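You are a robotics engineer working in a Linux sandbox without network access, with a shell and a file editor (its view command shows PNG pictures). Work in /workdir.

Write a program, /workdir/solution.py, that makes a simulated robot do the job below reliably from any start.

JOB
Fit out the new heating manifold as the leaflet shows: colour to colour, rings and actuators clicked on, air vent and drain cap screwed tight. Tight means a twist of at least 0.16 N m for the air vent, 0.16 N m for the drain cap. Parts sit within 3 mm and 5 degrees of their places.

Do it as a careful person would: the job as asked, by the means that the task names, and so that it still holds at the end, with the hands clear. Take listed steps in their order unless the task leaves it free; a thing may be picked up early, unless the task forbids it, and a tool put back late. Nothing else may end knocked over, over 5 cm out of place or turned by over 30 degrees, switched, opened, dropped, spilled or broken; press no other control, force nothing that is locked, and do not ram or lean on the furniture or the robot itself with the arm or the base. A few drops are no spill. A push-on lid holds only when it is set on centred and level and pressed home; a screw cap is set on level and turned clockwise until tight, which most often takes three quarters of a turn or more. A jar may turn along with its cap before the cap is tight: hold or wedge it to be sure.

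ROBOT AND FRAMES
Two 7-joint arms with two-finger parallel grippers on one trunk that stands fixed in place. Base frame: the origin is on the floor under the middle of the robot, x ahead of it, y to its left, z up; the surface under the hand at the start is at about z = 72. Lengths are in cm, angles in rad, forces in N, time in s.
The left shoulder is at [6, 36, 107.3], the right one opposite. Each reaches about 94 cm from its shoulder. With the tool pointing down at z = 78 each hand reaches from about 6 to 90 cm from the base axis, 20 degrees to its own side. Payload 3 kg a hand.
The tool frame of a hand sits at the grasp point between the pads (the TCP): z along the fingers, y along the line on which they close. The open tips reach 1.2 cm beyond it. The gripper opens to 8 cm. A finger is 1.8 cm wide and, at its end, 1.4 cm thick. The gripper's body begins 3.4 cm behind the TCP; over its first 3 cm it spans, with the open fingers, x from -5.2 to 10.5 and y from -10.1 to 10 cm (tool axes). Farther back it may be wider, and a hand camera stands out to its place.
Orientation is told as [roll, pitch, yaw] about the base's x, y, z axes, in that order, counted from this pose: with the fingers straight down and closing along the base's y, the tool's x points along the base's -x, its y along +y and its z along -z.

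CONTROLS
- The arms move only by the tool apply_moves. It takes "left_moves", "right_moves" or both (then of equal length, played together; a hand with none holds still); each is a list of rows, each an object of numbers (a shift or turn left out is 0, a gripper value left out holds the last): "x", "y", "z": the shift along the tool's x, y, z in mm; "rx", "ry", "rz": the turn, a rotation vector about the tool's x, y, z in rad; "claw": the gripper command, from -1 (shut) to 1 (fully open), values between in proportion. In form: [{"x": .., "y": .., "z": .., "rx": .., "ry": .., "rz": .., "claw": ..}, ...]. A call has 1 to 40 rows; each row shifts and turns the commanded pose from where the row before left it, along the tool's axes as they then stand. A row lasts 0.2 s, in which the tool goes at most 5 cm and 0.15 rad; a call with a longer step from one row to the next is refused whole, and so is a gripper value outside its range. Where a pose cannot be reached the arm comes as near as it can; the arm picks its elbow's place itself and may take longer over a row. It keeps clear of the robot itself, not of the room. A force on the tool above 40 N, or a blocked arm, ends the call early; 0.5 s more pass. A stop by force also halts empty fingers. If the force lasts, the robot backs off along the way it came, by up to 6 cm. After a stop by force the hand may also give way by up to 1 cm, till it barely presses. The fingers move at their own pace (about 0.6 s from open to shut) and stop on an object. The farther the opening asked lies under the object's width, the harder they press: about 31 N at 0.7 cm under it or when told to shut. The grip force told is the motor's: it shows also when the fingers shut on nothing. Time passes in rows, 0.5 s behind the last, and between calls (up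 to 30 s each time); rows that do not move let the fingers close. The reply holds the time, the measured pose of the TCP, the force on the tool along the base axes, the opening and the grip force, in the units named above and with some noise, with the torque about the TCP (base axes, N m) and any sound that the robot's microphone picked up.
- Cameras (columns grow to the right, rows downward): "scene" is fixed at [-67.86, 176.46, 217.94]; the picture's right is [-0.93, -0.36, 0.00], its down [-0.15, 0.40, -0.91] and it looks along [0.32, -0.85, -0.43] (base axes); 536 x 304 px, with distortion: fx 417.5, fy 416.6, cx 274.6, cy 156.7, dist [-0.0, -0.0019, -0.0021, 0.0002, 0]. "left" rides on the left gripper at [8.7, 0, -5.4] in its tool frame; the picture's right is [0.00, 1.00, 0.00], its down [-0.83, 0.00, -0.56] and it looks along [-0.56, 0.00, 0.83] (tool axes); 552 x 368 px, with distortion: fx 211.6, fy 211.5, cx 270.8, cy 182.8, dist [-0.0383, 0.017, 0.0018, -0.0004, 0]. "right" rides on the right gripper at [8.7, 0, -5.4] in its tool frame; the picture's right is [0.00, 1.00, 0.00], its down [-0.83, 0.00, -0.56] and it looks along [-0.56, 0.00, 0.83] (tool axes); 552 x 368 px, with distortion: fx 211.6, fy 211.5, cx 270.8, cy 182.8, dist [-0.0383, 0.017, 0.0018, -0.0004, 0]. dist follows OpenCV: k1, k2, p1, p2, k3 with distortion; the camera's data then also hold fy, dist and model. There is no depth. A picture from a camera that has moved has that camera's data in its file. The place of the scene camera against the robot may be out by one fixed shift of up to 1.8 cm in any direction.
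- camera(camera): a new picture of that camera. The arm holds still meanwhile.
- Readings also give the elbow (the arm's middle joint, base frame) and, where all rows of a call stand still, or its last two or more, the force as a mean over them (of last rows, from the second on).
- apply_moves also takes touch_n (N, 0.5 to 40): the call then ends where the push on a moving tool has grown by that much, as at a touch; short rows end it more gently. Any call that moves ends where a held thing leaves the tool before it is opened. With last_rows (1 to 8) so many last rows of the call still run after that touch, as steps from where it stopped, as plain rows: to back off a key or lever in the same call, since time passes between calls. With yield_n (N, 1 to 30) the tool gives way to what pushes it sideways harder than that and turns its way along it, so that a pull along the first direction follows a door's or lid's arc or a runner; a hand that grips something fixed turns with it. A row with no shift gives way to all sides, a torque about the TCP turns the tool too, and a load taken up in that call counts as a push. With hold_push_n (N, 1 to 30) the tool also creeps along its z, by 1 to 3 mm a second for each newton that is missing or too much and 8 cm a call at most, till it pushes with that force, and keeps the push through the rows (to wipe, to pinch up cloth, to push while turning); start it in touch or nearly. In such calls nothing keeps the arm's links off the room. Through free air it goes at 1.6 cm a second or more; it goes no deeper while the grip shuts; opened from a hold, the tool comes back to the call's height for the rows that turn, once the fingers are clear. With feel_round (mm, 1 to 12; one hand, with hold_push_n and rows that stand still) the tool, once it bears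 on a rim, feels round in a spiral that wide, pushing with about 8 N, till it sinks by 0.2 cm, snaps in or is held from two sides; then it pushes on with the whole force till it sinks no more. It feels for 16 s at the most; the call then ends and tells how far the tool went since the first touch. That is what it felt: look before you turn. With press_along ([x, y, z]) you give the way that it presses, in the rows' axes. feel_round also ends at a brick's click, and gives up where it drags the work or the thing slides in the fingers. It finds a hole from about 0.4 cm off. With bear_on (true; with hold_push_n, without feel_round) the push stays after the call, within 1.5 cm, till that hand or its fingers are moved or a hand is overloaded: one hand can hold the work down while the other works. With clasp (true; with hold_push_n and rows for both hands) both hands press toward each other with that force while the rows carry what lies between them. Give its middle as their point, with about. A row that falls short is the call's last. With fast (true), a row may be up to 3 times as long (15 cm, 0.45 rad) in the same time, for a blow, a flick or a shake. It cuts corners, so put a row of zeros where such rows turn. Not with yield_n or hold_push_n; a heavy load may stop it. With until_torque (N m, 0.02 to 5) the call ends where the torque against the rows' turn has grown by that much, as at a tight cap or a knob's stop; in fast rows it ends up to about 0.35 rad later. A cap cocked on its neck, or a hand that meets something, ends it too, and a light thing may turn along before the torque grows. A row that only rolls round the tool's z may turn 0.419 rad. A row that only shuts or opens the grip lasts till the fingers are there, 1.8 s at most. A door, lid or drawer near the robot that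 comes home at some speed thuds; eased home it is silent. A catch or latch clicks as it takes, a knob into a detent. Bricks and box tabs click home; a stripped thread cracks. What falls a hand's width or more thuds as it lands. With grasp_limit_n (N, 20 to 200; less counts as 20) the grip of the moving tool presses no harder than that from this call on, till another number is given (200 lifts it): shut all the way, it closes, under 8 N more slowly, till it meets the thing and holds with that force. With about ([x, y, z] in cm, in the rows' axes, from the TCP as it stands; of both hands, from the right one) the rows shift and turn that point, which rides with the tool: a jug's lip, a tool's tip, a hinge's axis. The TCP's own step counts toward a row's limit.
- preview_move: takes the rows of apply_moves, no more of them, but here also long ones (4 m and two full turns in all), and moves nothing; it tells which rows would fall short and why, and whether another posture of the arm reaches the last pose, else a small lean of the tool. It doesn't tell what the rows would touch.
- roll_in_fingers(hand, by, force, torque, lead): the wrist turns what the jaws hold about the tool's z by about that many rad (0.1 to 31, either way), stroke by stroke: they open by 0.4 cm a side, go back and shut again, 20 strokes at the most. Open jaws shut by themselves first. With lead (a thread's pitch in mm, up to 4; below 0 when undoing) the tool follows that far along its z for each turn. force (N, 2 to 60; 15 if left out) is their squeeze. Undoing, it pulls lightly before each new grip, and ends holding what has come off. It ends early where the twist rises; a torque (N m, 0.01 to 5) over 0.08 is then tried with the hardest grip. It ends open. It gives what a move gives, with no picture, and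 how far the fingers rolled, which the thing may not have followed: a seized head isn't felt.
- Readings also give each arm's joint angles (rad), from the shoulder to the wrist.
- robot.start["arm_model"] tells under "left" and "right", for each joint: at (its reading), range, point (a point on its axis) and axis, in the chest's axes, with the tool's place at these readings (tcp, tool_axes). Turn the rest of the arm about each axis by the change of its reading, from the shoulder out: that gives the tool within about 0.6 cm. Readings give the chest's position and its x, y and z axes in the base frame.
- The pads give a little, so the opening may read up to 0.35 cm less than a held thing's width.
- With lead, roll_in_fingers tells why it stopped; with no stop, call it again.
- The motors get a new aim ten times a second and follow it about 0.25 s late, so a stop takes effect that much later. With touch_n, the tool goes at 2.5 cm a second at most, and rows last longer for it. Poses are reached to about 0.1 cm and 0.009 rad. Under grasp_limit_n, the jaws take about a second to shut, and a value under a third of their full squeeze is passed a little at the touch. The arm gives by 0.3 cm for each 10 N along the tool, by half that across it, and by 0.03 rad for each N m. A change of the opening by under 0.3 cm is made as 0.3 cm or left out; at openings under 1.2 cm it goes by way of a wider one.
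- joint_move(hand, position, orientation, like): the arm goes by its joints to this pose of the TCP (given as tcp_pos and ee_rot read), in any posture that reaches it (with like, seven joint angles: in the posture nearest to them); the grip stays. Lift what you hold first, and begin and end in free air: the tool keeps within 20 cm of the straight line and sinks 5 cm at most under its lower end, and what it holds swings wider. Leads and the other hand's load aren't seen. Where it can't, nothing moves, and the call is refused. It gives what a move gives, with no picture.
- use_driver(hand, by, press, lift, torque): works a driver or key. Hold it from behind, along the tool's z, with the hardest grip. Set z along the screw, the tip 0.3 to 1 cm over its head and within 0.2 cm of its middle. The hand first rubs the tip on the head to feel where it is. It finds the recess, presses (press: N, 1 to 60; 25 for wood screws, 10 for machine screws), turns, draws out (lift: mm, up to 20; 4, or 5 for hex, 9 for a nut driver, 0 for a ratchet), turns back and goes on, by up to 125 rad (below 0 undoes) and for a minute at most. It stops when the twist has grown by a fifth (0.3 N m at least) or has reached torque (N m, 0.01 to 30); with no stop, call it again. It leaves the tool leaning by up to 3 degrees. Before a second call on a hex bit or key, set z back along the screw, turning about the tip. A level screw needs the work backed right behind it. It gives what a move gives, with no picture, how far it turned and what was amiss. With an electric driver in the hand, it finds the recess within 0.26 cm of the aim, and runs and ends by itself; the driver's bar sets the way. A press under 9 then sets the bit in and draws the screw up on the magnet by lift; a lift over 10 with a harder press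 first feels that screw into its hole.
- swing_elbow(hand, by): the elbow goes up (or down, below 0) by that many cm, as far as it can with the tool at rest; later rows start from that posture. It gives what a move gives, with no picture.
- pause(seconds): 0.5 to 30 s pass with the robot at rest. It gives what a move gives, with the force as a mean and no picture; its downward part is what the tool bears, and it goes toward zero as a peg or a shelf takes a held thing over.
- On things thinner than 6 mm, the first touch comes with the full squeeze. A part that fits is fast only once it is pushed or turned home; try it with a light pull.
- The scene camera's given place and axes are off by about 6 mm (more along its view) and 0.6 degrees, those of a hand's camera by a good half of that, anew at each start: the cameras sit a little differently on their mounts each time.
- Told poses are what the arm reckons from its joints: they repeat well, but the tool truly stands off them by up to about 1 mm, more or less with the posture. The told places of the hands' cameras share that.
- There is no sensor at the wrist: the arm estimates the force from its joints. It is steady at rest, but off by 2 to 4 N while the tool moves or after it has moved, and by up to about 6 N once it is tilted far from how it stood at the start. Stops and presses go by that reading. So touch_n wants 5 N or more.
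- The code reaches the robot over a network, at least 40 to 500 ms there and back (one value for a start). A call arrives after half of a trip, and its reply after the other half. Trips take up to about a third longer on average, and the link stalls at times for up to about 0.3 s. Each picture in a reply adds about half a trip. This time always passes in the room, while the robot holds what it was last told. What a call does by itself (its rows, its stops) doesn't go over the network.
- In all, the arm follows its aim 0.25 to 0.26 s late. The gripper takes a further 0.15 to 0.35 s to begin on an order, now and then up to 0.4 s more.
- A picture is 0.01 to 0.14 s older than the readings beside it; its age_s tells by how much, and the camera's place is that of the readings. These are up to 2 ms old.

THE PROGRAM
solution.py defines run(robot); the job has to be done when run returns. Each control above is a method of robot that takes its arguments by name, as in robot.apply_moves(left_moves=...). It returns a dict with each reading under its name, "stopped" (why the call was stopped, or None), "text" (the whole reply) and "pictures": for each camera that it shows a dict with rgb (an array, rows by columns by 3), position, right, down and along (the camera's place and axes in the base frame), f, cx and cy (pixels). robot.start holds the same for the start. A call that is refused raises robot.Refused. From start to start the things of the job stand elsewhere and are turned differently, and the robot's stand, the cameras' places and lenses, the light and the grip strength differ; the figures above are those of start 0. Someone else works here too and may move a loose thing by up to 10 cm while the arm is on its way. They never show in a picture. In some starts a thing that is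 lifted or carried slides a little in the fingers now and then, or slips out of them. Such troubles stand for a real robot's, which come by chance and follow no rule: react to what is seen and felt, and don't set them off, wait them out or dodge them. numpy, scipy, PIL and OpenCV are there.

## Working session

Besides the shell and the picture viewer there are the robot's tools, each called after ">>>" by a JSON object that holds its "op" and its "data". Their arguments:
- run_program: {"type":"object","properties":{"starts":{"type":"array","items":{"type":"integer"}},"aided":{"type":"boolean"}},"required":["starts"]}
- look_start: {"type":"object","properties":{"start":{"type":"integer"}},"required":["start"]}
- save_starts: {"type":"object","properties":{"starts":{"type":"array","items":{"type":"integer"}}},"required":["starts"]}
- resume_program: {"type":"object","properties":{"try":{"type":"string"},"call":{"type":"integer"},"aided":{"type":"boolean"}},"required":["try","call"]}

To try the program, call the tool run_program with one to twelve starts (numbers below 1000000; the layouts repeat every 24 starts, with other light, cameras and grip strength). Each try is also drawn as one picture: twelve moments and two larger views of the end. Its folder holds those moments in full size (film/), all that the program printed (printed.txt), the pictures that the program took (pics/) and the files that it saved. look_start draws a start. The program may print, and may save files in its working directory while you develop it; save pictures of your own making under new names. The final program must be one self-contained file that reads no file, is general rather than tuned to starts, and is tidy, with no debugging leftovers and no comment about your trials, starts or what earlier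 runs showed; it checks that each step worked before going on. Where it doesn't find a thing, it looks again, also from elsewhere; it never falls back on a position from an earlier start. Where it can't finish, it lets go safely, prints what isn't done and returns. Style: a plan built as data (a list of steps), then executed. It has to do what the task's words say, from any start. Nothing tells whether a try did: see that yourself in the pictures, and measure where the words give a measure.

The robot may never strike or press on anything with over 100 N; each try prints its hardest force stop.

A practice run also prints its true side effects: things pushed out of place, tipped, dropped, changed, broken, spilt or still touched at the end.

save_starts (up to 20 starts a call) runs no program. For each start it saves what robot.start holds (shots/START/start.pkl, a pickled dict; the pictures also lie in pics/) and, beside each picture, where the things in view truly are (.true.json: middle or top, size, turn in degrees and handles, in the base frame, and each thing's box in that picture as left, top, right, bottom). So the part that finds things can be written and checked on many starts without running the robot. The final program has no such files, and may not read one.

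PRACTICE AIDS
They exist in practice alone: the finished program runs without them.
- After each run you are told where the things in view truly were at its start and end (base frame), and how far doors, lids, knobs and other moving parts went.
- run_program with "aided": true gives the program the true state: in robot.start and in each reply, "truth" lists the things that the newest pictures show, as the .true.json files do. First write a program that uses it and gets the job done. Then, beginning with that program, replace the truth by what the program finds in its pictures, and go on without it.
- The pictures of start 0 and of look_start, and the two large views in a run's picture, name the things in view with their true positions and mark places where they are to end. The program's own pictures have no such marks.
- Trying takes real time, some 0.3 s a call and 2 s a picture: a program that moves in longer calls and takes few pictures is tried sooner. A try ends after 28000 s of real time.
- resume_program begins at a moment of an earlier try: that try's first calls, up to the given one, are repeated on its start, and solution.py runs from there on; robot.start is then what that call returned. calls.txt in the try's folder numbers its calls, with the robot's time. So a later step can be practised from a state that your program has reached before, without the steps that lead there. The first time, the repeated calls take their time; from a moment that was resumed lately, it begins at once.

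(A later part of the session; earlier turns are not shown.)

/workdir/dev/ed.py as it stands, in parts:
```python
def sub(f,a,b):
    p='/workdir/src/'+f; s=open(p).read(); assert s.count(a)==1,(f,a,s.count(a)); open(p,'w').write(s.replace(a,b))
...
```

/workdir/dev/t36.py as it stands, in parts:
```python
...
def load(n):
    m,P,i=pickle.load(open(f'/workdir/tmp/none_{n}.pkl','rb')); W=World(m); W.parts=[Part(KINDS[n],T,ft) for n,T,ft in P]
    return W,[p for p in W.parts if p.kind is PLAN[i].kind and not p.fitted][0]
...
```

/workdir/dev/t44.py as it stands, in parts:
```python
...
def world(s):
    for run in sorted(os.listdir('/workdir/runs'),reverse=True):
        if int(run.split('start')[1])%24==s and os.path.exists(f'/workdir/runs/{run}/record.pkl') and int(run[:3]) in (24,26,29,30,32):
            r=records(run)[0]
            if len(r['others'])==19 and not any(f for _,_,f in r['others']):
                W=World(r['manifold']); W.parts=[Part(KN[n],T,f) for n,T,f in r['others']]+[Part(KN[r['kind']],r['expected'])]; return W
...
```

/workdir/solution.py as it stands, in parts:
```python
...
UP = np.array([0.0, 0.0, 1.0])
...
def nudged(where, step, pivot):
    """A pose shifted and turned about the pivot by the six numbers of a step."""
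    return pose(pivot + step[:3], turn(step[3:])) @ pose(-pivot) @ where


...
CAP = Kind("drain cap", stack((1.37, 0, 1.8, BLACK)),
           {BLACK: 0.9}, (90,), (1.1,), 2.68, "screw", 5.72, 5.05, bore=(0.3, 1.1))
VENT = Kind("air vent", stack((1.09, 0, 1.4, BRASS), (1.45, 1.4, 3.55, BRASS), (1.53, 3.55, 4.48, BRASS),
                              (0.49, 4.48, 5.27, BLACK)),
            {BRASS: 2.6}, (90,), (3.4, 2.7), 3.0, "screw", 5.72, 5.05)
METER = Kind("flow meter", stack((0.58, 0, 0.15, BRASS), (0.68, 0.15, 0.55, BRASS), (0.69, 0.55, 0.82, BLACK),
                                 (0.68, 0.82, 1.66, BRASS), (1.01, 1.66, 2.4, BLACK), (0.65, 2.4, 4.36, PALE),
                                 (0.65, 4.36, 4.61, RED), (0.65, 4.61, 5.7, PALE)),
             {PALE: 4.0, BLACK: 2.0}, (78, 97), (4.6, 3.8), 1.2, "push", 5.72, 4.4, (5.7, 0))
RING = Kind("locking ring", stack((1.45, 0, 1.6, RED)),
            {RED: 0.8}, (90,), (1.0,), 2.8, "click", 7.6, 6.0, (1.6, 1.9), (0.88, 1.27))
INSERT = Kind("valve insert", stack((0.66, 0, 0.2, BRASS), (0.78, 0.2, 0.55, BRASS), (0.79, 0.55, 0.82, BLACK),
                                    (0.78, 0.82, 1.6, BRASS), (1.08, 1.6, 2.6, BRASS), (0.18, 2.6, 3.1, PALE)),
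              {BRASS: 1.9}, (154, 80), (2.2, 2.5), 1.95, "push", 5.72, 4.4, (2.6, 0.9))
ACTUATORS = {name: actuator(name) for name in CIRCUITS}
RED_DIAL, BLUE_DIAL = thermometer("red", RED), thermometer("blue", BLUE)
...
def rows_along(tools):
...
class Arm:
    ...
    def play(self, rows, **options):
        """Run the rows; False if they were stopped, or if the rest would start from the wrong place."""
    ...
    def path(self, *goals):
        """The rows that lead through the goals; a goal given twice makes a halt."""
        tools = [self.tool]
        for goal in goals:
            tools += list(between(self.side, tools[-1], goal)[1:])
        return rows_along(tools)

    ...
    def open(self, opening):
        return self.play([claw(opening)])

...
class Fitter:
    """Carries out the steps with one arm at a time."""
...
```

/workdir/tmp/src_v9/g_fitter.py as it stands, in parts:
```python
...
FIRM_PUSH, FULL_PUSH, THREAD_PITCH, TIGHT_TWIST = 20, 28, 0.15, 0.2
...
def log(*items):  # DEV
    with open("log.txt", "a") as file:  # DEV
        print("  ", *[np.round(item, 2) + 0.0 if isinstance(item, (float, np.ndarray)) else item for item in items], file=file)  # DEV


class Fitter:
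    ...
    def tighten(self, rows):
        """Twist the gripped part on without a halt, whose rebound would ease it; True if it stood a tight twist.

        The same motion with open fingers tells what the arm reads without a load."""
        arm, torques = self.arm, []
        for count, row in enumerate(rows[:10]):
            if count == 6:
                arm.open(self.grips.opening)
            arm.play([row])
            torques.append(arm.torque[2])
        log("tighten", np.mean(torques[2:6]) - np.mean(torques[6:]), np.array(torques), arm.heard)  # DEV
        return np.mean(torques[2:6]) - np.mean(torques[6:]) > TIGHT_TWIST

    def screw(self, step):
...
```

```bash
cd /workdir && cat dev/twist_test2.py; cat runs/038_start122/printed.txt; cat runs/038_start110/printed.txt
```

```text
PLAN = PLAN[:2]
_missing = Fitter.missing
def missing(self):
    kinds = [CAP, VENT] + [METER, RING, INSERT] * 4 + list(ACTUATORS.values()) + [RED_DIAL, BLUE_DIAL]
    for part in self.world.parts:
        kinds.remove(part.kind)
    return kinds
Fitter.missing = missing
_screw = Fitter.screw
def screw(self, step):
    arm = self.arm
    pivot = (arm.tool @ self.hold)[:3, 3]
    done = _screw(self, step)
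    start, out = arm.tool, []
    rows = rows_along([nudged(start, np.r_[0, 0, 0, UP * 0.035 * k], pivot) for k in range(21)])
    for k, row in enumerate(rows):
        if k == 5:
            arm.open(0)
        arm.play([row]); out.append(arm.torque[2])
    print(step.kind.name, done, "undo by 2 deg steps:", np.round(np.mean(out[:5]) - np.array(out[5:]), 2).tolist())
    return done
Fitter.screw = screw
drain cap True undo by 2 deg steps: [0.19, 0.17, 0.23, 0.2, 0.22, 0.1, 0.25, 0.2, 0.06, 0.16, 0.09, 0.19, 0.07, 0.19, 0.02]
air vent True undo by 2 deg steps: [0.4, 0.2, 0.32, 0.47, 0.28, 0.32, 0.11, 0.21, 0.16, 0.25, 0.15, 0.11, 0.06, 0.16, 0.09]
drain cap True undo by 2 deg steps: [0.27, 0.37, 0.37, 0.29, 0.21, 0.26, 0.24, 0.08, 0.2, 0.12, 0.12, 0.04, 0.03, 0.08, 0.04]
air vent True undo by 2 deg steps: [0.26, 0.32, 0.26, 0.2, 0.18, 0.14, 0.16, 0.1, 0.1, 0.16, 0.15, 0.01, -0.04, -0.0, 0.04]
```

```bash
cd /workdir && cat > dev/twist_test3.py <<'EOF'

PLAN = PLAN[:2]
def missing(self):
    kinds = [CAP, VENT] + [METER, RING, INSERT] * 4 + list(ACTUATORS.values()) + [RED_DIAL, BLUE_DIAL]
    for part in self.world.parts:
        kinds.remove(part.kind)
    return kinds
Fitter.missing = missing
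_screw = Fitter.screw
def screw(self, step):
    arm = self.arm
    pivot = (arm.tool @ self.hold)[:3, 3]
    done = _screw(self, step)
    def true_turn():
        reply = arm.robot.camera(camera=arm.side)
        truth = reply["truth"]
        things = truth["things"] if isinstance(truth, dict) and "things" in truth else truth
        for thing in things:
            if thing.get("name") == step.kind.name:
                return [v for k, v in thing.items() if "turn" in k]
    start, out = arm.tool, []
    rows = rows_along([nudged(start, np.r_[0, 0, 0, UP * 0.04 * k], pivot) for k in range(26)])
    print(step.kind.name, done)
    for k, row in enumerate(rows):
        if k == 4:
            arm.open(0)
        if k == 21:
            arm.open(self.grips.opening)
        arm.play([row]); vals = [arm.torque[2]]
        for _ in range(3):
            arm.play([{}]); vals.append(arm.torque[2])
        print(k, "grip" if 4 <= k < 21 else "open", np.round(vals, 2).tolist(), true_turn())
    return done
Fitter.screw = screw
EOF
cat src/[a-z]_*.py dev/twist_test3.py > solution.py; python3 - <<'EOF'
import json,glob
f=sorted(glob.glob('/workdir/shots/*/pics/*.true.json'))[0]
d=json.load(open(f)); print(type(d), str(d)[:600])
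EOF
grep -n "truth" dev/twist_test*.py | head
```

```text
<class 'dict'> {'time_s': 0.0, 'things': [{'name': 'valve insert', 'centre': [76.1, 25.7, 74.4], 'size': [2.0, 2.4, 3.1], 'yaw': -174.0, 'tilt': 0, 'foot_top_z': [72.9, 76.0], 'box': [272, 226, 283, 239]}, {'name': 'flow meter', 'centre': [61.2, -22.5, 75.7], 'size': [2.1, 2.1, 5.7], 'yaw': -26.0, 'tilt': 0, 'foot_top_z': [72.9, 78.6], 'box': [8, 173, 45, 194]}, {'name': 'valve insert', 'centre': [67.7, 17.6, 74.4], 'size': [2.0, 2.4, 3.1], 'yaw': -11.0, 'tilt': 0, 'foot_top_z': [72.9, 76.0], 'box': [234, 198, 246, 212]}, {'name': 'flow meter', 'centre': [71.4, -28.0, 75.7], 'size': [2.1, 2.1, 5.7], 'yaw': -
dev/twist_test3.py:16:        truth = reply["truth"]
dev/twist_test3.py:17:        things = truth["things"] if isinstance(truth, dict) and "things" in truth else truth
```

```bash
cd /workdir && sed -i 's/if "turn" in k\]/if k in ("yaw", "tilt")]/' dev/twist_test3.py && cat src/[a-z]_*.py dev/twist_test3.py > solution.py; grep -rn "\"truth\"" --include=*.py . | grep -v twist_test3 | head -5
```

```text
./solution.py:1796:        truth = reply["truth"]
./runs/034_start110/solution.py:1766:        t = [t for t in r["truth"] if "drain cap" in str(t)][0]
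./runs/035_start110/solution.py:1767:            things = r["truth"]
./runs/035_start110/solution.py:1773:            print(name, str(r["truth"])[:600])
```

>>> {"op": "run_program", "data": {"starts": [209,205], "aided": true}}

```text
start 209: the program ran to its end; ended at 820 s after 533 calls; force stops 0; side effects: none; picture: runs/040_start209/film.png
truly, at the start (base frame, cm): valve insert middle [65.2, 30.9, 74.4], turned 6.0 degrees; flow meter middle [61.2, -30.4, 75.7], turned 173.0 degrees; valve insert middle [69.7, 25.8, 74.4], turned -8.0 degrees; flow meter middle [67.5, -27.0, 75.7], turned 23.0 degrees; valve insert middle [91.0, 30.2, 73.5], turned -115.0 degrees; flow meter middle [74.9, -18.9, 75.7], turned -173.0 degrees; valve insert middle [69.5, 30.7, 74.4], turned -2.0 degrees; flow meter middle [82.5, -19.2, 75.7], turned 79.0 degrees; blue thermometer middle [88.3, 44.9, 74.3], turned 88.0 degrees; red thermometer middle [74.1, 41.1, 74.3], turned 4.0 degrees; red actuator middle [75.5, -34.2, 74.8], turned -69.0 degrees; locking ring middle [76.5, 30.3, 73.7], turned 156.0 degrees; yellow actuator middle [61.6, -23.2, 74.8], turned -102.0 degrees; locking ring middle [66.7, 36.8, 73.7], turned 158.0 degrees; green actuator middle [84.7, -32.7, 74.8], turned 104.0 degrees; locking ring middle [91.6, 37.0, 72.8], turned 38.0 degrees
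truly, at the end (base frame, cm): valve insert middle [65.2, 30.9, 74.4], turned 6.0 degrees; flow meter middle [61.2, -30.4, 75.7], turned 173.0 degrees; valve insert middle [69.7, 25.8, 74.4], turned -8.0 degrees; flow meter middle [67.5, -27.0, 75.7], turned 23.0 degrees; flow meter middle [74.9, -18.9, 75.7], turned -173.0 degrees; valve insert middle [69.5, 30.7, 74.4], turned -2.0 degrees; flow meter middle [82.5, -19.2, 75.7], turned 79.0 degrees; blue thermometer middle [88.3, 44.9, 74.3], turned 88.0 degrees; red thermometer middle [74.1, 41.1, 74.3], turned 4.0 degrees; red actuator middle [77.2, -30.0, 74.8], turned 95.0 degrees; locking ring middle [76.5, 30.3, 73.7], turned 156.0 degrees; yellow actuator middle [67.4, -11.5, 75.5], turned 134.0 degrees; locking ring middle [66.7, 36.8, 73.7], turned 158.0 degrees; green actuator middle [84.9, -32.6, 74.8], turned 27.0 degrees; locking ring middle [91.6, 37.0, 72.8], turned 38.0 degrees; blue actuator middle [83.7, -24.1, 74.8], turned 32.0 degrees
drain cap True
0 open [-0.07, -0.08, -0.07, -0.07] None
1 open [-0.03, -0.01, -0.04, -0.04] None
2 open [-0.07, -0.08, -0.09, -0.08] None
3 open [0.02, 0.0, -0.01, 0.02] None
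4 grip [-0.2, -0.2, -0.13, -0.18] None
5 grip [-0.16, -0.12, -0.07, -0.06] None
6 grip [-0.21, -0.18, -0.2, -0.16] None
7 grip [-0.11, -0.11, -0.07, -0.06] None
8 grip [-0.37, -0.34, -0.33, -0.32] None
9 grip [-0.24, -0.25, -0.2, -0.17] None
10 grip [-0.24, -0.21, -0.2, -0.2] None
11 grip [-0.26, -0.21, -0.22, -0.22] None
12 grip [-0.16, -0.17, -0.18, -0.16] None
13 grip [-0.15, -0.13, -0.14, -0.1] None
14 grip [-0.21, -0.21, -0.2, -0.19] None
15 grip [-0.11, -0.05, -0.05, -0.04] None
16 grip [-0.01, 0.0, 0.01, 0.02] None
17 grip [-0.03, -0.02, -0.02, -0.04] None
18 grip [0.13, 0.1, 0.13, 0.12] None
19 grip [-0.06, -0.05, -0.07, -0.05] None
20 grip [0.08, 0.08, 0.08, 0.06] None
21 open [0.06, 0.07, 0.08, 0.08] None
22 open [0.06, 0.06, 0.07, 0.06] None
23 open [0.09, 0.1, 0.09, 0.1] None
24 open [0.05, 0.07, 0.09, 0.08] None
air vent True
0 open [0.21, 0.21, 0.22, 0.21] None
1 open [0.17, 0.16, 0.16, 0.15] None
2 open [0.24, 0.26, 0.25, 0.24] None
3 open [0.29, 0.3, 0.28, 0.28] None
4 grip [-0.03, -0.06, 0.02, -0.01] None
5 grip [-0.12, -0.1, -0.09, -0.07] None
6 grip [-0.06, -0.08, -0.04, 0.01] None
7 grip [-0.03, 0.01, 0.0, 0.03] None
8 grip [0.04, 0.07, 0.07, 0.08] None
9 grip [0.08, 0.11, 0.11, 0.13] None
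10 grip [0.04, 0.07, 0.12, 0.1] None
11 grip [0.0, 0.01, 0.0, 0.08] None
12 grip [0.15, 0.16, 0.18, 0.19] None
13 grip [0.11, 0.12, 0.14, 0.13] None
14 grip [0.15, 0.15, 0.14, 0.16] None
15 grip [0.13, 0.12, 0.12, 0.14] None
16 grip [0.08, 0.07, 0.07, 0.09] None
17 grip [0.12, 0.14, 0.14, 0.14] None
18 grip [0.22, 0.22, 0.2, 0.19] None
19 grip [0.12, 0.11, 0.11, 0.12] None
20 grip [0.23, 0.23, 0.21, 0.23] None
21 open [0.25, 0.26, 0.28, 0.26] None
22 open [0.24, 0.24, 0.25, 0.24] None
23 open [0.15, 0.15, 0.16, 0.16] None
24 open [0.23, 0.22, 0.19, 0.22] None

start 205: the program ran to its end; ended at 732 s after 535 calls; force stops 0; side effects: none; picture: runs/040_start205/film.png
truly, at the start (base frame, cm): valve insert middle [71.1, 30.5, 74.4], turned 144.0 degrees; flow meter middle [65.9, -7.8, 75.7], turned 124.0 degrees; valve insert middle [92.0, 34.5, 73.5], turned -93.0 degrees; flow meter middle [71.4, -18.0, 75.7], turned -90.0 degrees; valve insert middle [78.2, 28.0, 74.4], turned -90.0 degrees; flow meter middle [78.2, -18.0, 75.7], turned -90.0 degrees; valve insert middle [73.3, 26.4, 74.4], turned 84.0 degrees; flow meter middle [83.4, -20.6, 75.7], turned -87.0 degrees; blue thermometer middle [66.1, 43.7, 74.3], turned -149.0 degrees; red thermometer middle [83.6, 45.4, 73.4], turned 80.0 degrees; red actuator middle [79.3, -33.9, 74.8], turned -47.0 degrees; locking ring middle [64.6, 34.8, 73.7], turned -90.0 degrees; yellow actuator middle [63.1, -26.7, 74.8], turned 180.0 degrees; locking ring middle [70.4, 36.9, 73.7], turned -79.0 degrees; green actuator middle [84.0, -27.3, 74.8], turned 161.0 degrees; locking ring middle [78.2, 34.8, 73.7], turned -90.0 degrees
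truly, at the end (base frame, cm): valve insert middle [71.1, 30.6, 74.4], turned 144.0 degrees; flow meter middle [65.9, -7.7, 75.7], turned 125.0 degrees; valve insert middle [92.0, 34.5, 73.5], turned -93.0 degrees; flow meter middle [71.5, -17.9, 75.7], turned -90.0 degrees; valve insert middle [78.2, 28.1, 74.4], turned -90.0 degrees; flow meter middle [78.3, -17.9, 75.7], turned -90.0 degrees; valve insert middle [73.3, 26.5, 74.4], turned 84.0 degrees; flow meter middle [83.5, -20.5, 75.7], turned -87.0 degrees; blue thermometer middle [66.1, 43.8, 74.3], turned -149.0 degrees; red thermometer middle [83.7, 45.4, 73.4], turned 79.0 degrees; red actuator middle [79.6, -33.7, 74.8], turned 24.0 degrees; locking ring middle [64.6, 34.9, 73.7], turned -90.0 degrees; yellow actuator middle [63.2, -26.4, 74.8], turned 98.0 degrees; locking ring middle [70.4, 37.0, 73.7], turned -79.0 degrees; green actuator middle [84.1, -26.9, 74.8], turned 82.0 degrees; locking ring middle [78.2, 34.9, 73.7], turned -90.0 degrees
drain cap: things have moved near the drain cap
drain cap True
0 open [0.24, 0.23, 0.23, 0.23] None
1 open [0.23, 0.23, 0.23, 0.23] None
2 open [0.25, 0.26, 0.25, 0.25] None
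3 open [0.21, 0.21, 0.21, 0.22] None
4 grip [0.1, 0.11, 0.18, 0.26] None
5 grip [0.06, 0.12, 0.17, 0.19] None
6 grip [0.1, 0.18, 0.25, 0.31] None
7 grip [-0.04, 0.05, 0.12, 0.18] None
8 grip [0.01, 0.06, 0.16, 0.21] None
9 grip [-0.18, -0.09, 0.03, 0.06] None
10 grip [-0.16, -0.14, -0.17, -0.15] None
11 grip [-0.22, -0.18, -0.18, -0.14] None
12 grip [-0.18, -0.18, -0.15, -0.09] None
13 grip [-0.13, -0.11, -0.1, -0.09] None
14 grip [-0.01, -0.01, -0.02, -0.01] None
15 grip [0.02, 0.04, 0.04, 0.05] None
16 grip [0.07, 0.09, 0.1, 0.1] None
17 grip [0.04, 0.03, 0.05, 0.05] None
18 grip [0.08, 0.09, 0.09, 0.08] None
19 grip [0.15, 0.16, 0.16, 0.16] None
20 grip [0.18, 0.18, 0.18, 0.17] None
21 open [0.13, 0.12, 0.12, 0.12] None
22 open [0.09, 0.09, 0.09, 0.1] None
23 open [0.05, 0.11, 0.11, 0.11] None
24 open [0.18, 0.18, 0.19, 0.19] None
air vent True
0 open [0.31, 0.32, 0.32, 0.32] None
1 open [0.43, 0.43, 0.43, 0.43] None
2 open [0.3, 0.3, 0.3, 0.3] None
3 open [0.38, 0.38, 0.38, 0.38] None
4 grip [0.06, 0.06, 0.06, 0.06] None
5 grip [-0.02, -0.02, -0.01, 0.01] None
6 grip [0.02, 0.01, 0.02, 0.04] None
7 grip [0.04, 0.06, 0.07, 0.09] None
8 grip [0.05, 0.06, 0.08, 0.09] None
9 grip [0.05, 0.06, 0.06, 0.07] None
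10 grip [0.04, 0.04, 0.04, 0.05] None
11 grip [0.1, 0.09, 0.09, 0.1] None
12 grip [0.15, 0.15, 0.15, 0.16] None
13 grip [0.11, 0.13, 0.13, 0.13] None
14 grip [0.23, 0.22, 0.23, 0.22] None
15 grip [0.2, 0.2, 0.18, 0.19] None
16 grip [0.2, 0.21, 0.21, 0.2] None
17 grip [0.15, 0.17, 0.15, 0.15] None
18 grip [0.21, 0.23, 0.22, 0.22] None
19 grip [0.2, 0.21, 0.2, 0.2] None
20 grip [0.26, 0.28, 0.27, 0.27] None
21 open [0.15, 0.15, 0.15, 0.15] None
22 open [0.11, 0.11, 0.11, 0.12] None
23 open [0.08, 0.08, 0.09, 0.08] None
24 open [0.09, 0.1, 0.09, 0.09] None
```

```bash
cd /workdir && grep -h "tighten" runs/03[89]*/log.txt runs/040*/log.txt | python3 -c "
import sys,re,numpy as np
for l in sys.stdin:
    t=np.array([float(x) for x in l[l.index('[')+1:l.index(']')].split()])
    print(round(t[2:6].mean()-t[6:].mean(),2), round(np.sort(t[:6])[3:].mean()-t[6:].mean(),2), round(np.sort(t[:6])[2:].mean()-t[6:].mean(),2), end=' | ')
"; echo; grep -h "stroke" runs/03[2389]*/log.txt | head -0; python3 - <<'EOF'
import glob,numpy as np
# no-load twist readings (first 6 strokes of each screwing)
v=[];h=0;n=0
for f in glob.glob('/workdir/runs/039*/log.txt'):
    k=0
    for l in open(f):
        if '>>' in l: k=0
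        if l.strip().startswith('stroke'):
            k+=1
            if k<=7:
                p=l.split(); v.append(float(p[3])); h+=p[4]=='True'; n+=1
print(n,h,np.mean(v),np.std(v),np.max(v))
EOF
```

```text
0.28 0.32 0.29 | 0.4 0.55 0.52 | 0.4 0.44 0.4 | 0.3 0.47 0.45 | 0.28 0.33 0.32 | 0.32 0.59 0.54 | 0.44 0.51 0.47 | 0.53 0.64 0.59 | 0.31 0.34 0.31 | 0.38 0.57 0.49 | 0.29 0.35 0.34 | 0.36 0.58 0.51 | 0.24 0.33 0.31 | 0.26 0.41 0.37 | 0.25 0.28 0.27 | 0.31 0.45 0.4 | 0.46 0.54 0.52 | 0.4 0.6 0.56 | 0.2 0.42 0.36 | 0.22 0.28 0.27 | 0.4 0.45 0.4 | 0.56 0.73 0.68 | 0.24 0.33 0.29 | 0.24 0.31 0.29 | 0.43 0.55 0.48 | 0.61 0.66 0.62 | 0.2 0.28 0.25 | 0.18 0.26 0.23 | 0.19 0.29 0.29 | 0.17 0.38 0.34 | 0.26 0.33 0.29 | 0.07 0.11 0.07 | 0.19 0.23 0.19 | 0.22 0.26 0.22 | 0.43 0.55 0.53 | 0.52 0.85 0.78 | 0.37 0.5 0.46 | 0.42 0.65 0.63 | 0.34 0.38 0.37 | 0.3 0.33 0.3 | 0.35 0.48 0.45 | 0.22 0.3 0.27 | 
168 0 0.005178571428571429 0.052315130451425426 0.19
```

```bash
cd /workdir && python3 - <<'EOF'
import sys; sys.path.insert(0,'dev')
from ed import *
sub('g_fitter.py','''        log("tighten", np.mean(torques[2:6]) - np.mean(torques[6:]), np.array(torques), arm.heard)  # DEV
        return np.mean(torques[2:6]) - np.mean(torques[6:]) > TIGHT_TWIST
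''','''        peaks, idle = sorted(torques[:6])[3:], torques[6:]
        log("tighten", np.mean(peaks) - np.mean(idle), np.array(torques), arm.heard)  # DEV
        return np.mean(peaks) - np.mean(idle) > TIGHT_TWIST
''')
EOF
bash dev/build.sh final; grep -n "log(\|DEV\|CALLS\|pickle\|open(\"\|truth\|record" solution.py; python3 -m pyflakes solution.py 2>&1 | head; sed -n 1,560p solution.py
```

```text
1717 solution.py
336:    log = np.log(rgb + 10)
355:        best = max(best + moves * step, key=lambda shift: np.log(densities(tone - shift).sum(-1)).sum())
452:        return clear.sum() > 5 and (np.median(abs(np.log(inner / outer))) > 0.2) == (facing > 0)
python3.13: No module named pyflakes
"""Fit out the heating manifold: drain cap, air vent, flow meters, rings, inserts, actuators and thermometers.

The hand cameras find the manifold and the loose parts by matching solid models to their pictures. PLAN lists the
seats in the leaflet's order; for each, the planner picks a hand and a grip, and the fitter carries the part there,
fastens it and checks it by feel and by sight. Lengths are in cm, angles in rad and forces in N.
"""
import math
from contextlib import suppress
from dataclasses import dataclass, field, replace
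from functools import lru_cache
from itertools import product

import cv2
import numpy as np
from scipy import ndimage
from scipy.spatial.transform import Rotation

# ---------------------------------------------------------------- solids

WOOD, TABLE, BRASS, PALE, BLACK, RED, YELLOW, GREEN, BLUE, ANY = range(10)
SOLID = np.dtype([("at", float, 3), ("axes", float, (3, 3)), ("half", float, 3),
                  ("round", bool), ("colour", int)])
UP = np.array([0.0, 0.0, 1.0])


def first(items):
    return items[0]


def unit(v):
    return v / np.linalg.norm(v, axis=-1, keepdims=True)


def turn(vector):
    return Rotation.from_rotvec(vector).as_matrix()


def turn_vector(matrix):
    return Rotation.from_matrix(matrix).as_rotvec()


def pose(at=(0, 0, 0), axes=np.eye(3)):
    matrix = np.eye(4)
    matrix[:3, :3], matrix[:3, 3] = axes, at
    return matrix


def within(frame, points):
    """Points given in a frame's axes, in the base frame."""
    return points @ frame[:3, :3].T + frame[:3, 3]


def raised(where, by):
    return pose(UP * by) @ where


def nudged(where, step, pivot):
    """A pose shifted and turned about the pivot by the six numbers of a step."""
    return pose(pivot + step[:3], turn(step[3:])) @ pose(-pivot) @ where


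def onto(source, target):
    """The smallest motion that lays one part pose's foot and axis on another's."""
    cross = np.cross(source[:3, 2], target[:3, 2])
    angle = math.atan2(np.linalg.norm(cross), source[:3, 2] @ target[:3, 2])
    return pose(target[:3, 3], turn(cross / np.sinc(angle / np.pi))) @ pose(-source[:3, 3])


def box(x, y, z, colour):
    """A box between the (low, high) bounds on each axis."""
    low, high = np.transpose([x, y, z])
    return np.array([((low + high) / 2, np.eye(3), abs(high - low) / 2, False, colour)], SOLID)


def stack(*drums, at=(0, 0, 0)):
    """Upright cylinders (radius, bottom, top, colour) on one axis."""
    return np.array([(np.add(at, (0, 0, (low + high) / 2)), np.eye(3),
                      (radius, radius, (high - low) / 2), True, colour)
                     for radius, low, high, colour in drums], SOLID)


def join(groups):
    return np.concatenate([np.zeros(0, SOLID), *groups])


def placed(solids, where):
    moved = solids.copy()
    moved["at"], moved["axes"] = within(where, solids["at"]), where[:3, :3] @ solids["axes"]
    return moved


def cast(solids, eye, rays):
    """Distance to the first solid along each unit ray, and its index (-1 for none)."""
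    distance, index = np.full(len(rays), np.inf), np.full(len(rays), -1)
    if not len(solids) or not len(rays):
        return distance, index
    offset = solids["at"] - eye
    clear = (offset ** 2).sum(1) - (solids["half"] ** 2).sum(1)
    ray, k = np.nonzero(rays @ offset.T > np.where(clear > 0, np.sqrt(abs(clear)), -np.inf))
    axes, half, is_round = solids["axes"][k], solids["half"][k], solids["round"][k]
    o = -np.einsum("ni,nij->nj", offset, solids["axes"])[k]
    d = np.einsum("ni,nij->nj", rays[ray], axes) + 1e-12
    enter, leave = -o / d - half / abs(d), -o / d + half / abs(d)
    a, b = d[:, 0] ** 2 + d[:, 1] ** 2, o[:, 0] * d[:, 0] + o[:, 1] * d[:, 1]
    square = b * b - a * (o[:, 0] ** 2 + o[:, 1] ** 2 - half[:, 0] ** 2)
    root = np.sign(square) * np.sqrt(abs(square))
    near = np.maximum(enter[:, 2], np.where(is_round, (-b - root) / a, np.maximum(enter[:, 0], enter[:, 1])))
    far = np.minimum(leave[:, 2], np.where(is_round, (-b + root) / a, np.minimum(leave[:, 0], leave[:, 1])))
    hits = np.flatnonzero((near < far) & (near > 0))
    hits = hits[np.argsort(-near[hits])]
    distance[ray[hits]], index[ray[hits]] = near[hits], k[hits]
    return distance, index


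def gap(solids, points):
    """Signed distance from each point to the nearest solid."""
    nearest = np.full(points.shape[:-1], np.inf)
    for solid in solids:
        local = abs((points - solid["at"]) @ solid["axes"])
        if solid["round"]:
            local[..., 0], local[..., 1] = np.hypot(local[..., 0], local[..., 1]), -np.inf
        out = local - solid["half"]
        outside = np.sqrt((np.maximum(out, 0) ** 2).sum(-1))
        nearest = np.minimum(nearest, outside + np.minimum(out.max(-1), 0))
    return nearest


def skin(solids, spacing):
    """Points all over the solids' surfaces."""
    points = []
    for solid in solids:
        grid = np.meshgrid(*[np.linspace(-1, 1, int(2 * half / spacing) + 2) for half in solid["half"]])
        grid = np.stack(grid, -1).reshape(-1, 3)
        grid = grid[abs(grid).max(1) == 1]
        if solid["round"]:
            grid[:, :2] /= np.maximum(1, np.hypot(grid[:, :1], grid[:, 1:2]))
        points.append(grid * solid["half"] @ solid["axes"].T + solid["at"])
    return np.concatenate(points)


def edges(solids, eye, spacing):
    """Points on the solids' rims, corners and silhouettes, with tangent and solid index."""
    points, tangents, owners = [], [], []
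    for k, solid in enumerate(solids):
        half, lines, local = solid["half"], [], []
        if solid["round"]:
            angle = np.linspace(0, 2 * np.pi, max(8, int(6.3 * half[0] / spacing)), endpoint=False)
            cos, sin, zero = np.cos(angle), np.sin(angle), 0 * angle
            for end in (-1, 1):
                local.append((np.c_[cos, sin, zero + end], np.c_[-sin, cos, zero]))
            x, y, _ = (eye - solid["at"]) @ solid["axes"]
            if math.hypot(x, y) > half[0]:
                sides = math.atan2(y, x) + np.array([-1, 1]) * math.acos(half[0] / math.hypot(x, y))
                lines = [((math.cos(side), math.sin(side), 0), 2) for side in sides]
        else:
            lines = [(np.roll((0, i, j), axis), axis) for axis in range(3) for i in (-1, 1) for j in (-1, 1)]
        for middle, axis in lines:
            count = int(min(2 * half[axis] / spacing, 60))
            along = np.tile(np.eye(3)[axis], (count, 1))
            local.append((middle + along * ((2 * np.arange(count)[:, None] + 1) / max(count, 1) - 1), along))
        for at, along in local:
            points.append(at * half @ solid["axes"].T + solid["at"])
            tangents.append(along @ solid["axes"].T)
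            owners.append(np.full(len(at), k))
    return np.concatenate(points), np.concatenate(tangents), np.concatenate(owners)


# ---------------------------------------------------------------- the kit and the hand

BOARD_TOP, BOARD_THICKNESS = 72.9, 0.9
CIRCUITS = {"red": (7.5, RED), "yellow": (2.5, YELLOW), "green": (-2.5, GREEN), "blue": (-7.5, BLUE)}
SUPPLY, RETURN, WELL, STUD = 4.0, -4.0, 13.5, -13.5


def manifold_solids():
    """The bare manifold; its frame lies on the board under its middle, x from return to supply."""
    groups = [box((-2.3, 2.3), (-9.6, 9.6), (3.3, 3.6), PALE)]
    for x, colour in ((RETURN, BLUE), (SUPPLY, RED)):
        groups += [box((x - 1.68, x + 1.68), (-15.55, 15.5), (1.0, 4.4), PALE),
                   box((-7.75, 7.75), np.sign(x) * np.array([9.75, 11.75]), (0, 0.85), PALE),
                   stack((1.33, 4.4, 5.0, colour), (0.94, 5.0, 6.0, BRASS), at=(x, WELL, 0)),
                   stack((1.29, 4.4, 4.95, BRASS), (0.52, 4.95, 5.9, BRASS), at=(x, STUD, 0)),
                   placed(stack((1.45, 15.5, 16.2, BRASS), (1.3, 16.2, 17.2, colour)),
                          pose((x, 0, 2.7), turn((-np.pi / 2, 0, 0))))]
        groups += [placed(stack((1.05, 5.68, 6.2, BRASS), (0.8, 6.2, 7.1, BRASS)),
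                          pose((0, y, 2.7), turn((0, np.sign(x) * np.pi / 2, 0))))
                   for y, _ in CIRCUITS.values()]
    for y, colour in CIRCUITS.values():
        groups += [box((-1.08, 1.08), (y - 2.0, y + 2.0), (3.6, 3.62), colour),
                   stack((1.49, 4.4, 6.0, BRASS), at=(SUPPLY, y, 0)),
                   stack((1.8, 4.4, 4.95, colour), (1.8, 4.95, 5.05, BRASS), (1.45, 5.05, 6.0, BRASS),
                         at=(RETURN, y, 0))]
    return join(groups)


MANIFOLD = manifold_solids()
BOARD = box((-18.15, 10.15), (-39.45, 40.35), (-BOARD_THICKNESS, 0), WOOD)
TABLE_TOP = box((-23.5, 50), (-59, 60), (-4, -BOARD_THICKNESS), TABLE)
LEAFLET = join([placed(box((0, 0.4), (-20.5, 21.5), (0, 32.7), PALE), pose((11.5, 0, -0.9), turn((0, 0.62, 0)))),
                box((11.7, 30.7), (-20.5, 21.5), (-0.9, -0.7), PALE)])
HOLDERS = join([stack((1.25, 0, 0.6, WOOD), at=(x, y, 0)) for x in (-14.2, -7.4, -0.6, 6.2) for y in (-22.5, 23.5)]
               + [stack((0.8, 0, 1.2, WOOD), at=(x, 37.1, 0)) for x in (-7.4, -0.6)])
BENCH = join([BOARD, TABLE_TOP, LEAFLET, HOLDERS])
OFF_LIMITS = join([box((-40, 50), y, (0, top), ANY)      # the room beside the table, and the next bench's overhang
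                   for y, top in (((63, 100), 28), ((-100, -63), 28), ((-100, -56.5), 16))])


@dataclass(eq=False)
class Kind:
    """A sort of part. Heights count from its foot; seat and mouth from the board."""
    name: str
    shape: np.ndarray
    marks: dict          # colour -> height of the patch by which the part is spotted
    side_rests: tuple    # tilts in which it can lie
    grips: tuple         # heights at which it may be gripped
    width: float         # width between the fingers
    fastening: str       # push, click or screw
    mouth: float         # height of its foot under which it is surely past its seat's rims
    seat: float          # height of its foot when it is home
    crown: tuple = None  # height of the face on which fingertips can push it, and their opening for that
    bore: tuple = None   # if its ends differ by a bore alone: radii that lie inside and outside that bore

    @property
    def height(self):
        return (self.shape["at"][:, 2] + self.shape["half"][:, 2]).max()

    @property
    def radius(self):
        return self.shape["half"][:, 0].max()

    @property
    def girth(self):
        """The largest radius near the heights at which it is gripped."""
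        near = abs(self.shape["at"][:, 2] - self.grips[0]) < self.shape["half"][:, 2] + 0.5
        return self.shape["half"][near, 0].max()

    @property
    def waist(self):
        """The heights between which it has about that radius."""
        shares = self.shape["half"][:, 0] / self.girth
        drums = self.shape[(shares > 0.94) & (shares <= 1)]
        return (drums["at"][:, 2] - drums["half"][:, 2]).min(), (drums["at"][:, 2] + drums["half"][:, 2]).max()


def actuator(name):
    colour = CIRCUITS[name][1]
    shape = stack((1.88, 0, 2.7, PALE), (1.88, 2.7, 4.7, colour), (1.65, 4.7, 5.0, colour), (0.75, 5.0, 5.2, PALE))
    return Kind(name + " actuator", shape, {colour: 3.9}, (90,), (4.1, 3.2), 3.7, "click", 5.8, 5.1, (5.2, 0))


def thermometer(name, colour):
    shape = stack((0.4, 0, 1.6, PALE), (1.8, 1.6, 2.78, colour), (1.5, 2.78, 2.8, PALE))
    return Kind(name + " thermometer", shape,
                {colour: 2.2, PALE: 2.7}, (49, 90), (2.25,), 3.5, "push", 5.72, 4.4, (2.8, 0))


CAP = Kind("drain cap", stack((1.37, 0, 1.8, BLACK)),
           {BLACK: 0.9}, (90,), (1.1,), 2.68, "screw", 5.72, 5.05, bore=(0.3, 1.1))
VENT = Kind("air vent", stack((1.09, 0, 1.4, BRASS), (1.45, 1.4, 3.55, BRASS), (1.53, 3.55, 4.48, BRASS),
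                              (0.49, 4.48, 5.27, BLACK)),
            {BRASS: 2.6}, (90,), (3.4, 2.7), 3.0, "screw", 5.72, 5.05)
METER = Kind("flow meter", stack((0.58, 0, 0.15, BRASS), (0.68, 0.15, 0.55, BRASS), (0.69, 0.55, 0.82, BLACK),
                                 (0.68, 0.82, 1.66, BRASS), (1.01, 1.66, 2.4, BLACK), (0.65, 2.4, 4.36, PALE),
                                 (0.65, 4.36, 4.61, RED), (0.65, 4.61, 5.7, PALE)),
             {PALE: 4.0, BLACK: 2.0}, (78, 97), (4.6, 3.8), 1.2, "push", 5.72, 4.4, (5.7, 0))
RING = Kind("locking ring", stack((1.45, 0, 1.6, RED)),
            {RED: 0.8}, (90,), (1.0,), 2.8, "click", 7.6, 6.0, (1.6, 1.9), (0.88, 1.27))
INSERT = Kind("valve insert", stack((0.66, 0, 0.2, BRASS), (0.78, 0.2, 0.55, BRASS), (0.79, 0.55, 0.82, BLACK),
                                    (0.78, 0.82, 1.6, BRASS), (1.08, 1.6, 2.6, BRASS), (0.18, 2.6, 3.1, PALE)),
              {BRASS: 1.9}, (154, 80), (2.2, 2.5), 1.95, "push", 5.72, 4.4, (2.6, 0.9))
ACTUATORS = {name: actuator(name) for name in CIRCUITS}
RED_DIAL, BLUE_DIAL = thermometer("red", RED), thermometer("blue", BLUE)


@dataclass(eq=False)
class Part:
    kind: Kind
    pose: np.ndarray     # foot and axes in the base frame
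    fitted: bool = False
    at_rest: bool = False    # in one of its kind's resting poses on level ground

    @property
    def solids(self):
        return placed(self.kind.shape, self.pose)

    @property
    def middle(self):
        return self.pose[:3, 3] + self.pose[:3, 2] * self.kind.height / 2

    @property
    def tilt(self):
        return math.acos(np.clip(self.pose[2, 2], -1, 1))

    @property
    def reversed(self):
        """Its pose when turned end for end in its place."""
        return self.pose @ pose(UP * self.kind.height, np.diag([1.0, -1.0, -1.0]))

    def stands_on(self, seat):
        x, y, z = self.pose[:3, 3] - seat[:3, 3]
        return math.hypot(x, y) < 0.3 and -0.5 < z < 1.5 and self.tilt < 0.12


def hand_solids(opening):
    """Gripper, camera and wrist in the tool frame."""
    groups = [box((-2.0, 2.0), (-10.2, 10.2), (-7.5, -3.4), ANY), box((-3.2, 3.2), (-10.2, 10.2), (-11, -7.5), ANY),
              box((-5.2, -2.0), (-1.8, 1.8), (-8.5, -4.6), ANY), box((3.2, 9.0), (-1.4, 1.4), (-9.5, -7.5), ANY),
              placed(box((-1.4, 1.4), (-1.4, 1.4), (-2.9, -0.1), ANY), pose((8.7, 0, -5.4), turn((0, -0.59, 0)))),
              stack((4.8, -28, -11, ANY))]
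    for side in (-1, 1):
        finger = join([box((-0.9, 0.9), (0, side * 1.4), (-0.8, 1.2), ANY),
                       box((-1.0, 1.0), (side * 0.8, side * 2.6), (-3.4, -2.2), ANY),
                       placed(box((-0.9, 0.9), (0, side * 1.05), (-2.5, 0), ANY),
                              pose((0, side * 0.5, -0.6), turn((side * 0.53, 0, 0))))])
        groups.append(placed(finger, pose((0, side * opening / 2, 0))))
    return join(groups)


# ---------------------------------------------------------------- seeing

# Mean and spread of (warmth, tint, brightness) of each material, counted from the board's wood.
PALETTE = np.array([
    [(0.00, 0.00, -0.10), (0.045, 0.030, 0.30)],
    [(-0.22, -0.24, -0.40), (0.035, 0.030, 0.25)],
    [(0.47, -0.05, -0.20), (0.200, 0.055, 0.42)],
    [(-0.27, -0.07, 0.00), (0.070, 0.045, 0.33)],
    [(-0.20, -0.03, -1.15), (0.130, 0.065, 0.25)],
    [(-0.14, 0.78, -0.10), (0.160, 0.250, 0.38)],
    [(0.90, -0.38, 0.10), (0.280, 0.110, 0.30)],
    [(0.15, -0.80, -0.35), (0.170, 0.250, 0.38)],
    [(-0.80, -0.20, -0.30), (0.160, 0.130, 0.36)]], np.float32)


def tones(rgb):
    """Warmth, tint and brightness of each pixel; a camera's colour cast only shifts them."""
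    log = np.log(rgb + 10)
    warmth = log[..., 1] - log[..., 2]
    return np.stack([warmth, log[..., 0] - log[..., 1] - 0.35 * warmth, log.max(-1)], -1)


def densities(tone):
    """How well each material explains each tone; the last column stands for anything else."""
    mean, spread = PALETTE[:, 0], PALETTE[:, 1]
    misfit = 1 + (tone ** 2 @ (spread ** -2).T - 2 * tone @ (mean / spread ** 2).T + ((mean / spread) ** 2).sum(1)) / 5
    return np.concatenate([1 / (np.square(misfit * misfit) * spread.prod(1)), np.ones_like(tone[..., :1])], -1)


def wood_tone(pictures):
    """The tone of the board's wood in one camera: the shift that suits the palette best."""
    tone = np.concatenate([tones(picture["rgb"][4::9, 4::9].astype(np.float32)).reshape(-1, 3)
                           for picture in pictures])
    best, step = np.median(tone, 0), np.array([0.08, 0.06, 0.2])
    moves = np.stack(np.meshgrid(*[np.arange(-2, 3)] * 2, np.arange(-1, 2)), -1).reshape(-1, 3)
    for _ in range(4):
        best = max(best + moves * step, key=lambda shift: np.log(densities(tone - shift).sum(-1)).sum())
        step /= 2
    return best.astype(np.float32)


@dataclass
class Camera:
    mount: np.ndarray                                      # told pose in the tool frame
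    fix: np.ndarray = field(default_factory=pose)          # true pose in the told one
    wood: np.ndarray = None


def camera_pose(picture):
    return pose(picture["position"], np.transpose([picture["right"], picture["down"], picture["along"]]))


class View:
    """One picture of a hand camera, with the odds of each material at each pixel."""

    def __init__(self, picture, camera, opening):
        self.camera, self.told = camera, camera_pose(picture)
        self.tool = self.told @ np.linalg.inv(camera.mount)
        self.hand = placed(hand_solids(opening), self.tool)
        self.focal, self.centre = np.array([picture["f"], picture["fy"]]), np.array([picture["cx"], picture["cy"]])
        self.distortion = picture["dist"]
        self.rgb = cv2.GaussianBlur(picture["rgb"].astype(np.float32), (0, 0), 0.6)
        tone = tones(self.rgb) - camera.wood
        density = densities(tone)
        odds = density / density.sum(-1, keepdims=True)
        odds[..., BLACK] += odds[..., PALE] * np.clip(-3 * (tone[..., 2] + 0.2), 0, 0.8)    # black with a sheen
        odds[..., ANY] = 0
        self.odds = odds.astype(np.float16)

    @property
    def pose(self):
        return self.told @ self.camera.fix

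    @property
    def eye(self):
        return self.pose[:3, 3]

    def project(self, points):
        """Pixel of each point, and whether it lies in the picture."""
        local = (points - self.eye) @ self.pose[:3, :3]
        x, y = np.moveaxis(local[..., :2] / np.maximum(local[..., 2:], 0.01), -1, 0)
        k1, k2, p1, p2 = self.distortion[:4]
        r2 = x * x + y * y
        radial = 1 + k1 * r2 + k2 * r2 * r2
        pixel = np.stack([x * radial + 2 * p1 * x * y + p2 * (r2 + 2 * x * x),
                          y * radial + 2 * p2 * x * y + p1 * (r2 + 2 * y * y)], -1) * self.focal + self.centre
        size = np.array(self.rgb.shape[1::-1])
        return pixel, (local[..., 2] > 1) & (r2 < 3) & ((pixel > 2) & (pixel < size - 3)).all(-1)

    def shows(self, point, scene):
        ahead = point - self.eye
        return self.project(point)[1] and (cast(join([scene, self.hand]), self.eye, unit(ahead)[None])[0][0]
                                           > np.linalg.norm(ahead) - 1.5)

    def odds_at(self, pixel, colour=slice(None)):
        column, row = np.moveaxis(np.clip(np.rint(pixel), 0, np.array(self.rgb.shape[1::-1]) - 1).astype(int), -1, 0)
        return self.odds[row, column, colour].astype(np.float32)

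    def evidence(self, part, scene):
        """Area (cm2) that the part explains better than the scene alone does, and its area in view.

        Its colours spilling past its outline count against it."""
        ahead = part.middle - self.eye
        across = unit(np.cross(ahead, self.pose[:3, 0]))
        steps = np.linspace(-1, 1, 26) * (math.hypot(part.kind.radius, part.kind.height / 2) + 0.5)
        grid = (ahead + steps[:, None, None] * across + steps[:, None] * unit(np.cross(ahead, across))).reshape(-1, 3)
        rays, solids, scene = unit(grid), part.solids, join([scene, self.hand])
        distance, index = cast(solids, self.eye, rays)
        pixel, inside = self.project(self.eye + grid)
        keep = inside & cv2.dilate((index >= 0).reshape(26, 26).astype(np.uint8), np.ones((5, 5))).ravel().astype(bool)
        behind, other = cast(scene, self.eye, rays[keep])
        odds, index, row = self.odds_at(pixel[keep]), index[keep], np.arange(keep.sum())
        before = odds[row, scene["colour"][other]]
        known = (other >= 0) & (scene["colour"][other] != ANY)
        seen = (other >= 0) & (index >= 0) & (distance[keep] < behind + 0.2)
        gain = odds[row, solids["colour"][index]] - before
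        spill = np.maximum(odds[:, list(part.kind.marks)].max(1) - before, 0)[known & (index < 0)]
        return np.array([gain[seen].sum() - 0.5 * spill.sum(), seen.sum()]) * (steps[1] - steps[0]) ** 2

    def is_reversed(self, part, scene):
        """Whether the end that faces the camera shows a bore where the part has none, or none where it has one."""
        facing = unit(self.eye - part.middle) @ part.pose[:3, 2]
        if not part.kind.bore or abs(facing) < 0.55:
            return False
        angles = np.linspace(0, 2 * np.pi, 24, endpoint=False)
        circle = np.c_[np.cos(angles), np.sin(angles)] @ part.pose[:3, :2].T
        end = part.pose[:3, 3] + (facing > 0) * part.kind.height * part.pose[:3, 2]
        circles, scene = [end + radius * circle for radius in part.kind.bore], join([scene, self.hand])
        scene["half"] += 0.1
        clear = np.all([cast(scene, self.eye, unit(points - self.eye))[0] > np.linalg.norm(points - self.eye, axis=1)
                        for points in circles], 0)
        inner, outer = (ndimage.map_coordinates(self.rgb.sum(-1), self.project(points[clear])[0].T[::-1], order=1) + 1
                        for points in circles)
        return clear.sum() > 5 and (np.median(abs(np.log(inner / outer))) > 0.2) == (facing > 0)

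    def outline_match(self, solids, scene):
        """The share of the solids' visible edges that the picture shows in their places."""
        found = self.edge_offsets(solids, scene, 3)
        return found[:, 7] @ np.exp(-0.5 * (found[:, 6] / 1.2) ** 2) / max(len(found), 1)

    def edge_offsets(self, solids, scene, reach):
        """Where the solids' visible colour edges lie in the picture, within reach pixels of the model's.

        Returns rows of (point, pixels per cm of its motion, offset in pixels, weight, outward sign)."""
        eye, everything = self.eye, join([solids, scene, self.hand])
        nearest = np.linalg.norm(solids["at"] - eye, axis=1).min()
        points, tangents, owners = edges(solids, eye, 2.5 * nearest / self.focal[0])
        rays = unit(points - eye)
        sides = unit(np.cross(rays, tangents))
        plus, minus = (cast(everything, eye, unit(rays + sign * sides / self.focal[0]))[1] for sign in (1, -1))
        colour = np.append(everything["colour"], ANY)
        pixel, inside = self.project(points)
        keep = (inside & ((plus == owners) | (minus == owners)) & (colour[plus] != colour[minus])
                & (np.maximum(plus, minus) < len(solids) + len(scene)))
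        if not keep.any():
            return np.zeros((0, 9))
        points, sides, pixel, plus, minus, owners = (a[keep] for a in (points, sides, pixel, plus, minus, owners))
        normal = unit(self.project(points + 0.01 * tangents[keep])[0] - pixel)[:, ::-1] * (1, -1)
        scale = ((self.project(points + 0.01 * sides)[0] - pixel) * normal).sum(1) / 0.01
        steps = np.arange(-reach - 2.5, reach + 2.6, 0.5)
        line = (pixel[:, None] + steps[:, None] * (normal * np.sign(scale)[:, None])[:, None]).astype(np.float32)
        lean = self.odds_at(line, colour[plus][:, None]) - self.odds_at(line, colour[minus][:, None])
        contrast = np.clip((lean[:, 8:] + lean[:, 6:-2] - lean[:, 2:-6] - lean[:, :-8]) / 2, 0, 1)
        shade = cv2.remap(self.rgb, line[..., 0], line[..., 1], cv2.INTER_CUBIC)
        slope = np.linalg.norm(shade[:, 5:-3] - shade[:, 3:-5], axis=2)
        steps, row = steps[4:-4], np.arange(len(points))
        best = np.argmax((contrast * slope * np.exp(-0.5 * (steps / reach) ** 2))[:, 1:-1], 1) + 1
        before, peak, after = (slope[row, best + i] for i in (-1, 0, 1))
        offset = steps[best] + np.clip(0.25 * (after - before) / np.maximum(2 * peak - before - after, 1e-3), -0.5, 0.5)
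        return np.c_[points, sides * abs(scale)[:, None], offset, contrast[row, best], np.where(minus == owners, 1, -1)]


def motion_rows(found, pivot):
    """Change of each edge offset with a shift and a turn about the pivot."""
    return np.c_[found[:, 3:6], np.cross(found[:, :3] - pivot, found[:, 3:6])]


def robust_step(rows, found, spread, drift, reach):
    """The step that best explains the edge offsets, held to a prior that lies drift behind."""
    rows, offset = np.c_[rows, found[:, 8]], found[:, 6]
    prior, drift = np.append(spread, 0.4) ** -2.0, np.append(drift, 0)
    step = np.zeros(rows.shape[1])
    for width in (reach, reach / 2, reach / 4):
        weight = 0.5 * found[:, 7] / (1 + ((offset - rows @ step) / width) ** 2) / max(1, width) ** 2
        step = np.linalg.solve(rows.T * weight @ rows + np.diag(prior), rows.T @ (weight * offset) - prior * drift)
    return step[:-1]


def align(shape, where, views, scene, spread, reaches):
    """Move a shape onto its edges in the views; spread tells how freely it shifts and turns."""
    middle, drift = shape["at"].mean(0), np.zeros(6)
    for reach in reaches:
        pivot = within(where, middle)
        found = np.concatenate([view.edge_offsets(placed(shape, where), scene, reach) for view in views])
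        step = robust_step(motion_rows(found, pivot), found, spread, drift, reach)
        where, drift = nudged(where, step, pivot), drift + step
    return where


def spot_manifold(views):
    """The manifold's rough pose from its row of four coloured labels, or None."""
    x, y = np.arange(50, 105, 0.4), np.arange(-45, 45, 0.4)
    grid = np.stack(np.meshgrid(x, y, BOARD_TOP + 3.6, indexing="ij"), -1)[:, :, 0]
    odds = sum(view.odds_at(pixel) * inside[..., None] for view in views for pixel, inside in [view.project(grid)])
    odds = ndimage.uniform_filter(odds / len(views), (4, 8, 1))
    best = (0, None)
    for yaw in np.arange(-1.5, 1.5, 0.03):
        score = np.prod([ndimage.shift(odds[..., colour], np.array([math.sin(yaw), -math.cos(yaw)]) * along / 0.4,
                                       order=1) for along, colour in CIRCUITS.values()], 0)
        i, j = np.unravel_index(np.argmax(score), score.shape)
        if score[i, j] > max(best[0], 1e-4):
            best = score[i, j], pose((x[i], y[j], BOARD_TOP), turn(UP * yaw))
    return best[1]


def calibrate(manifold, views):
    """Refine the manifold's pose together with the true mounting of the views' camera."""
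    camera, drift = views[0].camera, np.zeros(12)
    spread = np.array([1, 1, 0.01, 2e-4, 2e-4, 0.1] + [0.4] * 3 + [0.006] * 3)
    for reach in (7, 6, 4, 3, 2, 2):
        solids, rest = placed(MANIFOLD, manifold), placed(BENCH, manifold)
        found = [view.edge_offsets(solids, rest, reach) for view in views]
        rows = [np.c_[motion_rows(f, manifold[:3, 3]), -motion_rows(f, view.eye) @ np.kron(np.eye(2), view.pose[:3, :3])]
                for f, view in zip(found, views)]
        step = robust_step(np.concatenate(rows), np.concatenate(found), spread, drift, reach)
        manifold, drift = nudged(manifold, step[:6], manifold[:3, 3]), drift + step
        camera.fix = camera.fix @ pose(step[6:9], turn(step[9:]))
    return manifold


# ---------------------------------------------------------------- keeping track

# How freely a part may shift and turn while it is measured.
RESTING, LEANING = (0.3, 0.3, 0.01, 0.003, 0.003, 0.15), (0.3, 0.3, 0.15, 0.15, 0.15, 0.15)
HELD, SEATED = (0.12, 0.12, 0.4, 0.03, 0.03, 0.03), (0.03, 0.03, 0.5, 0.01, 0.01, 0.01)


def headings(tilt):
    return np.arange(0, 2 * np.pi, np.pi / 6) if tilt % 180 else [0]


def nearest(views, point, scene):
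```

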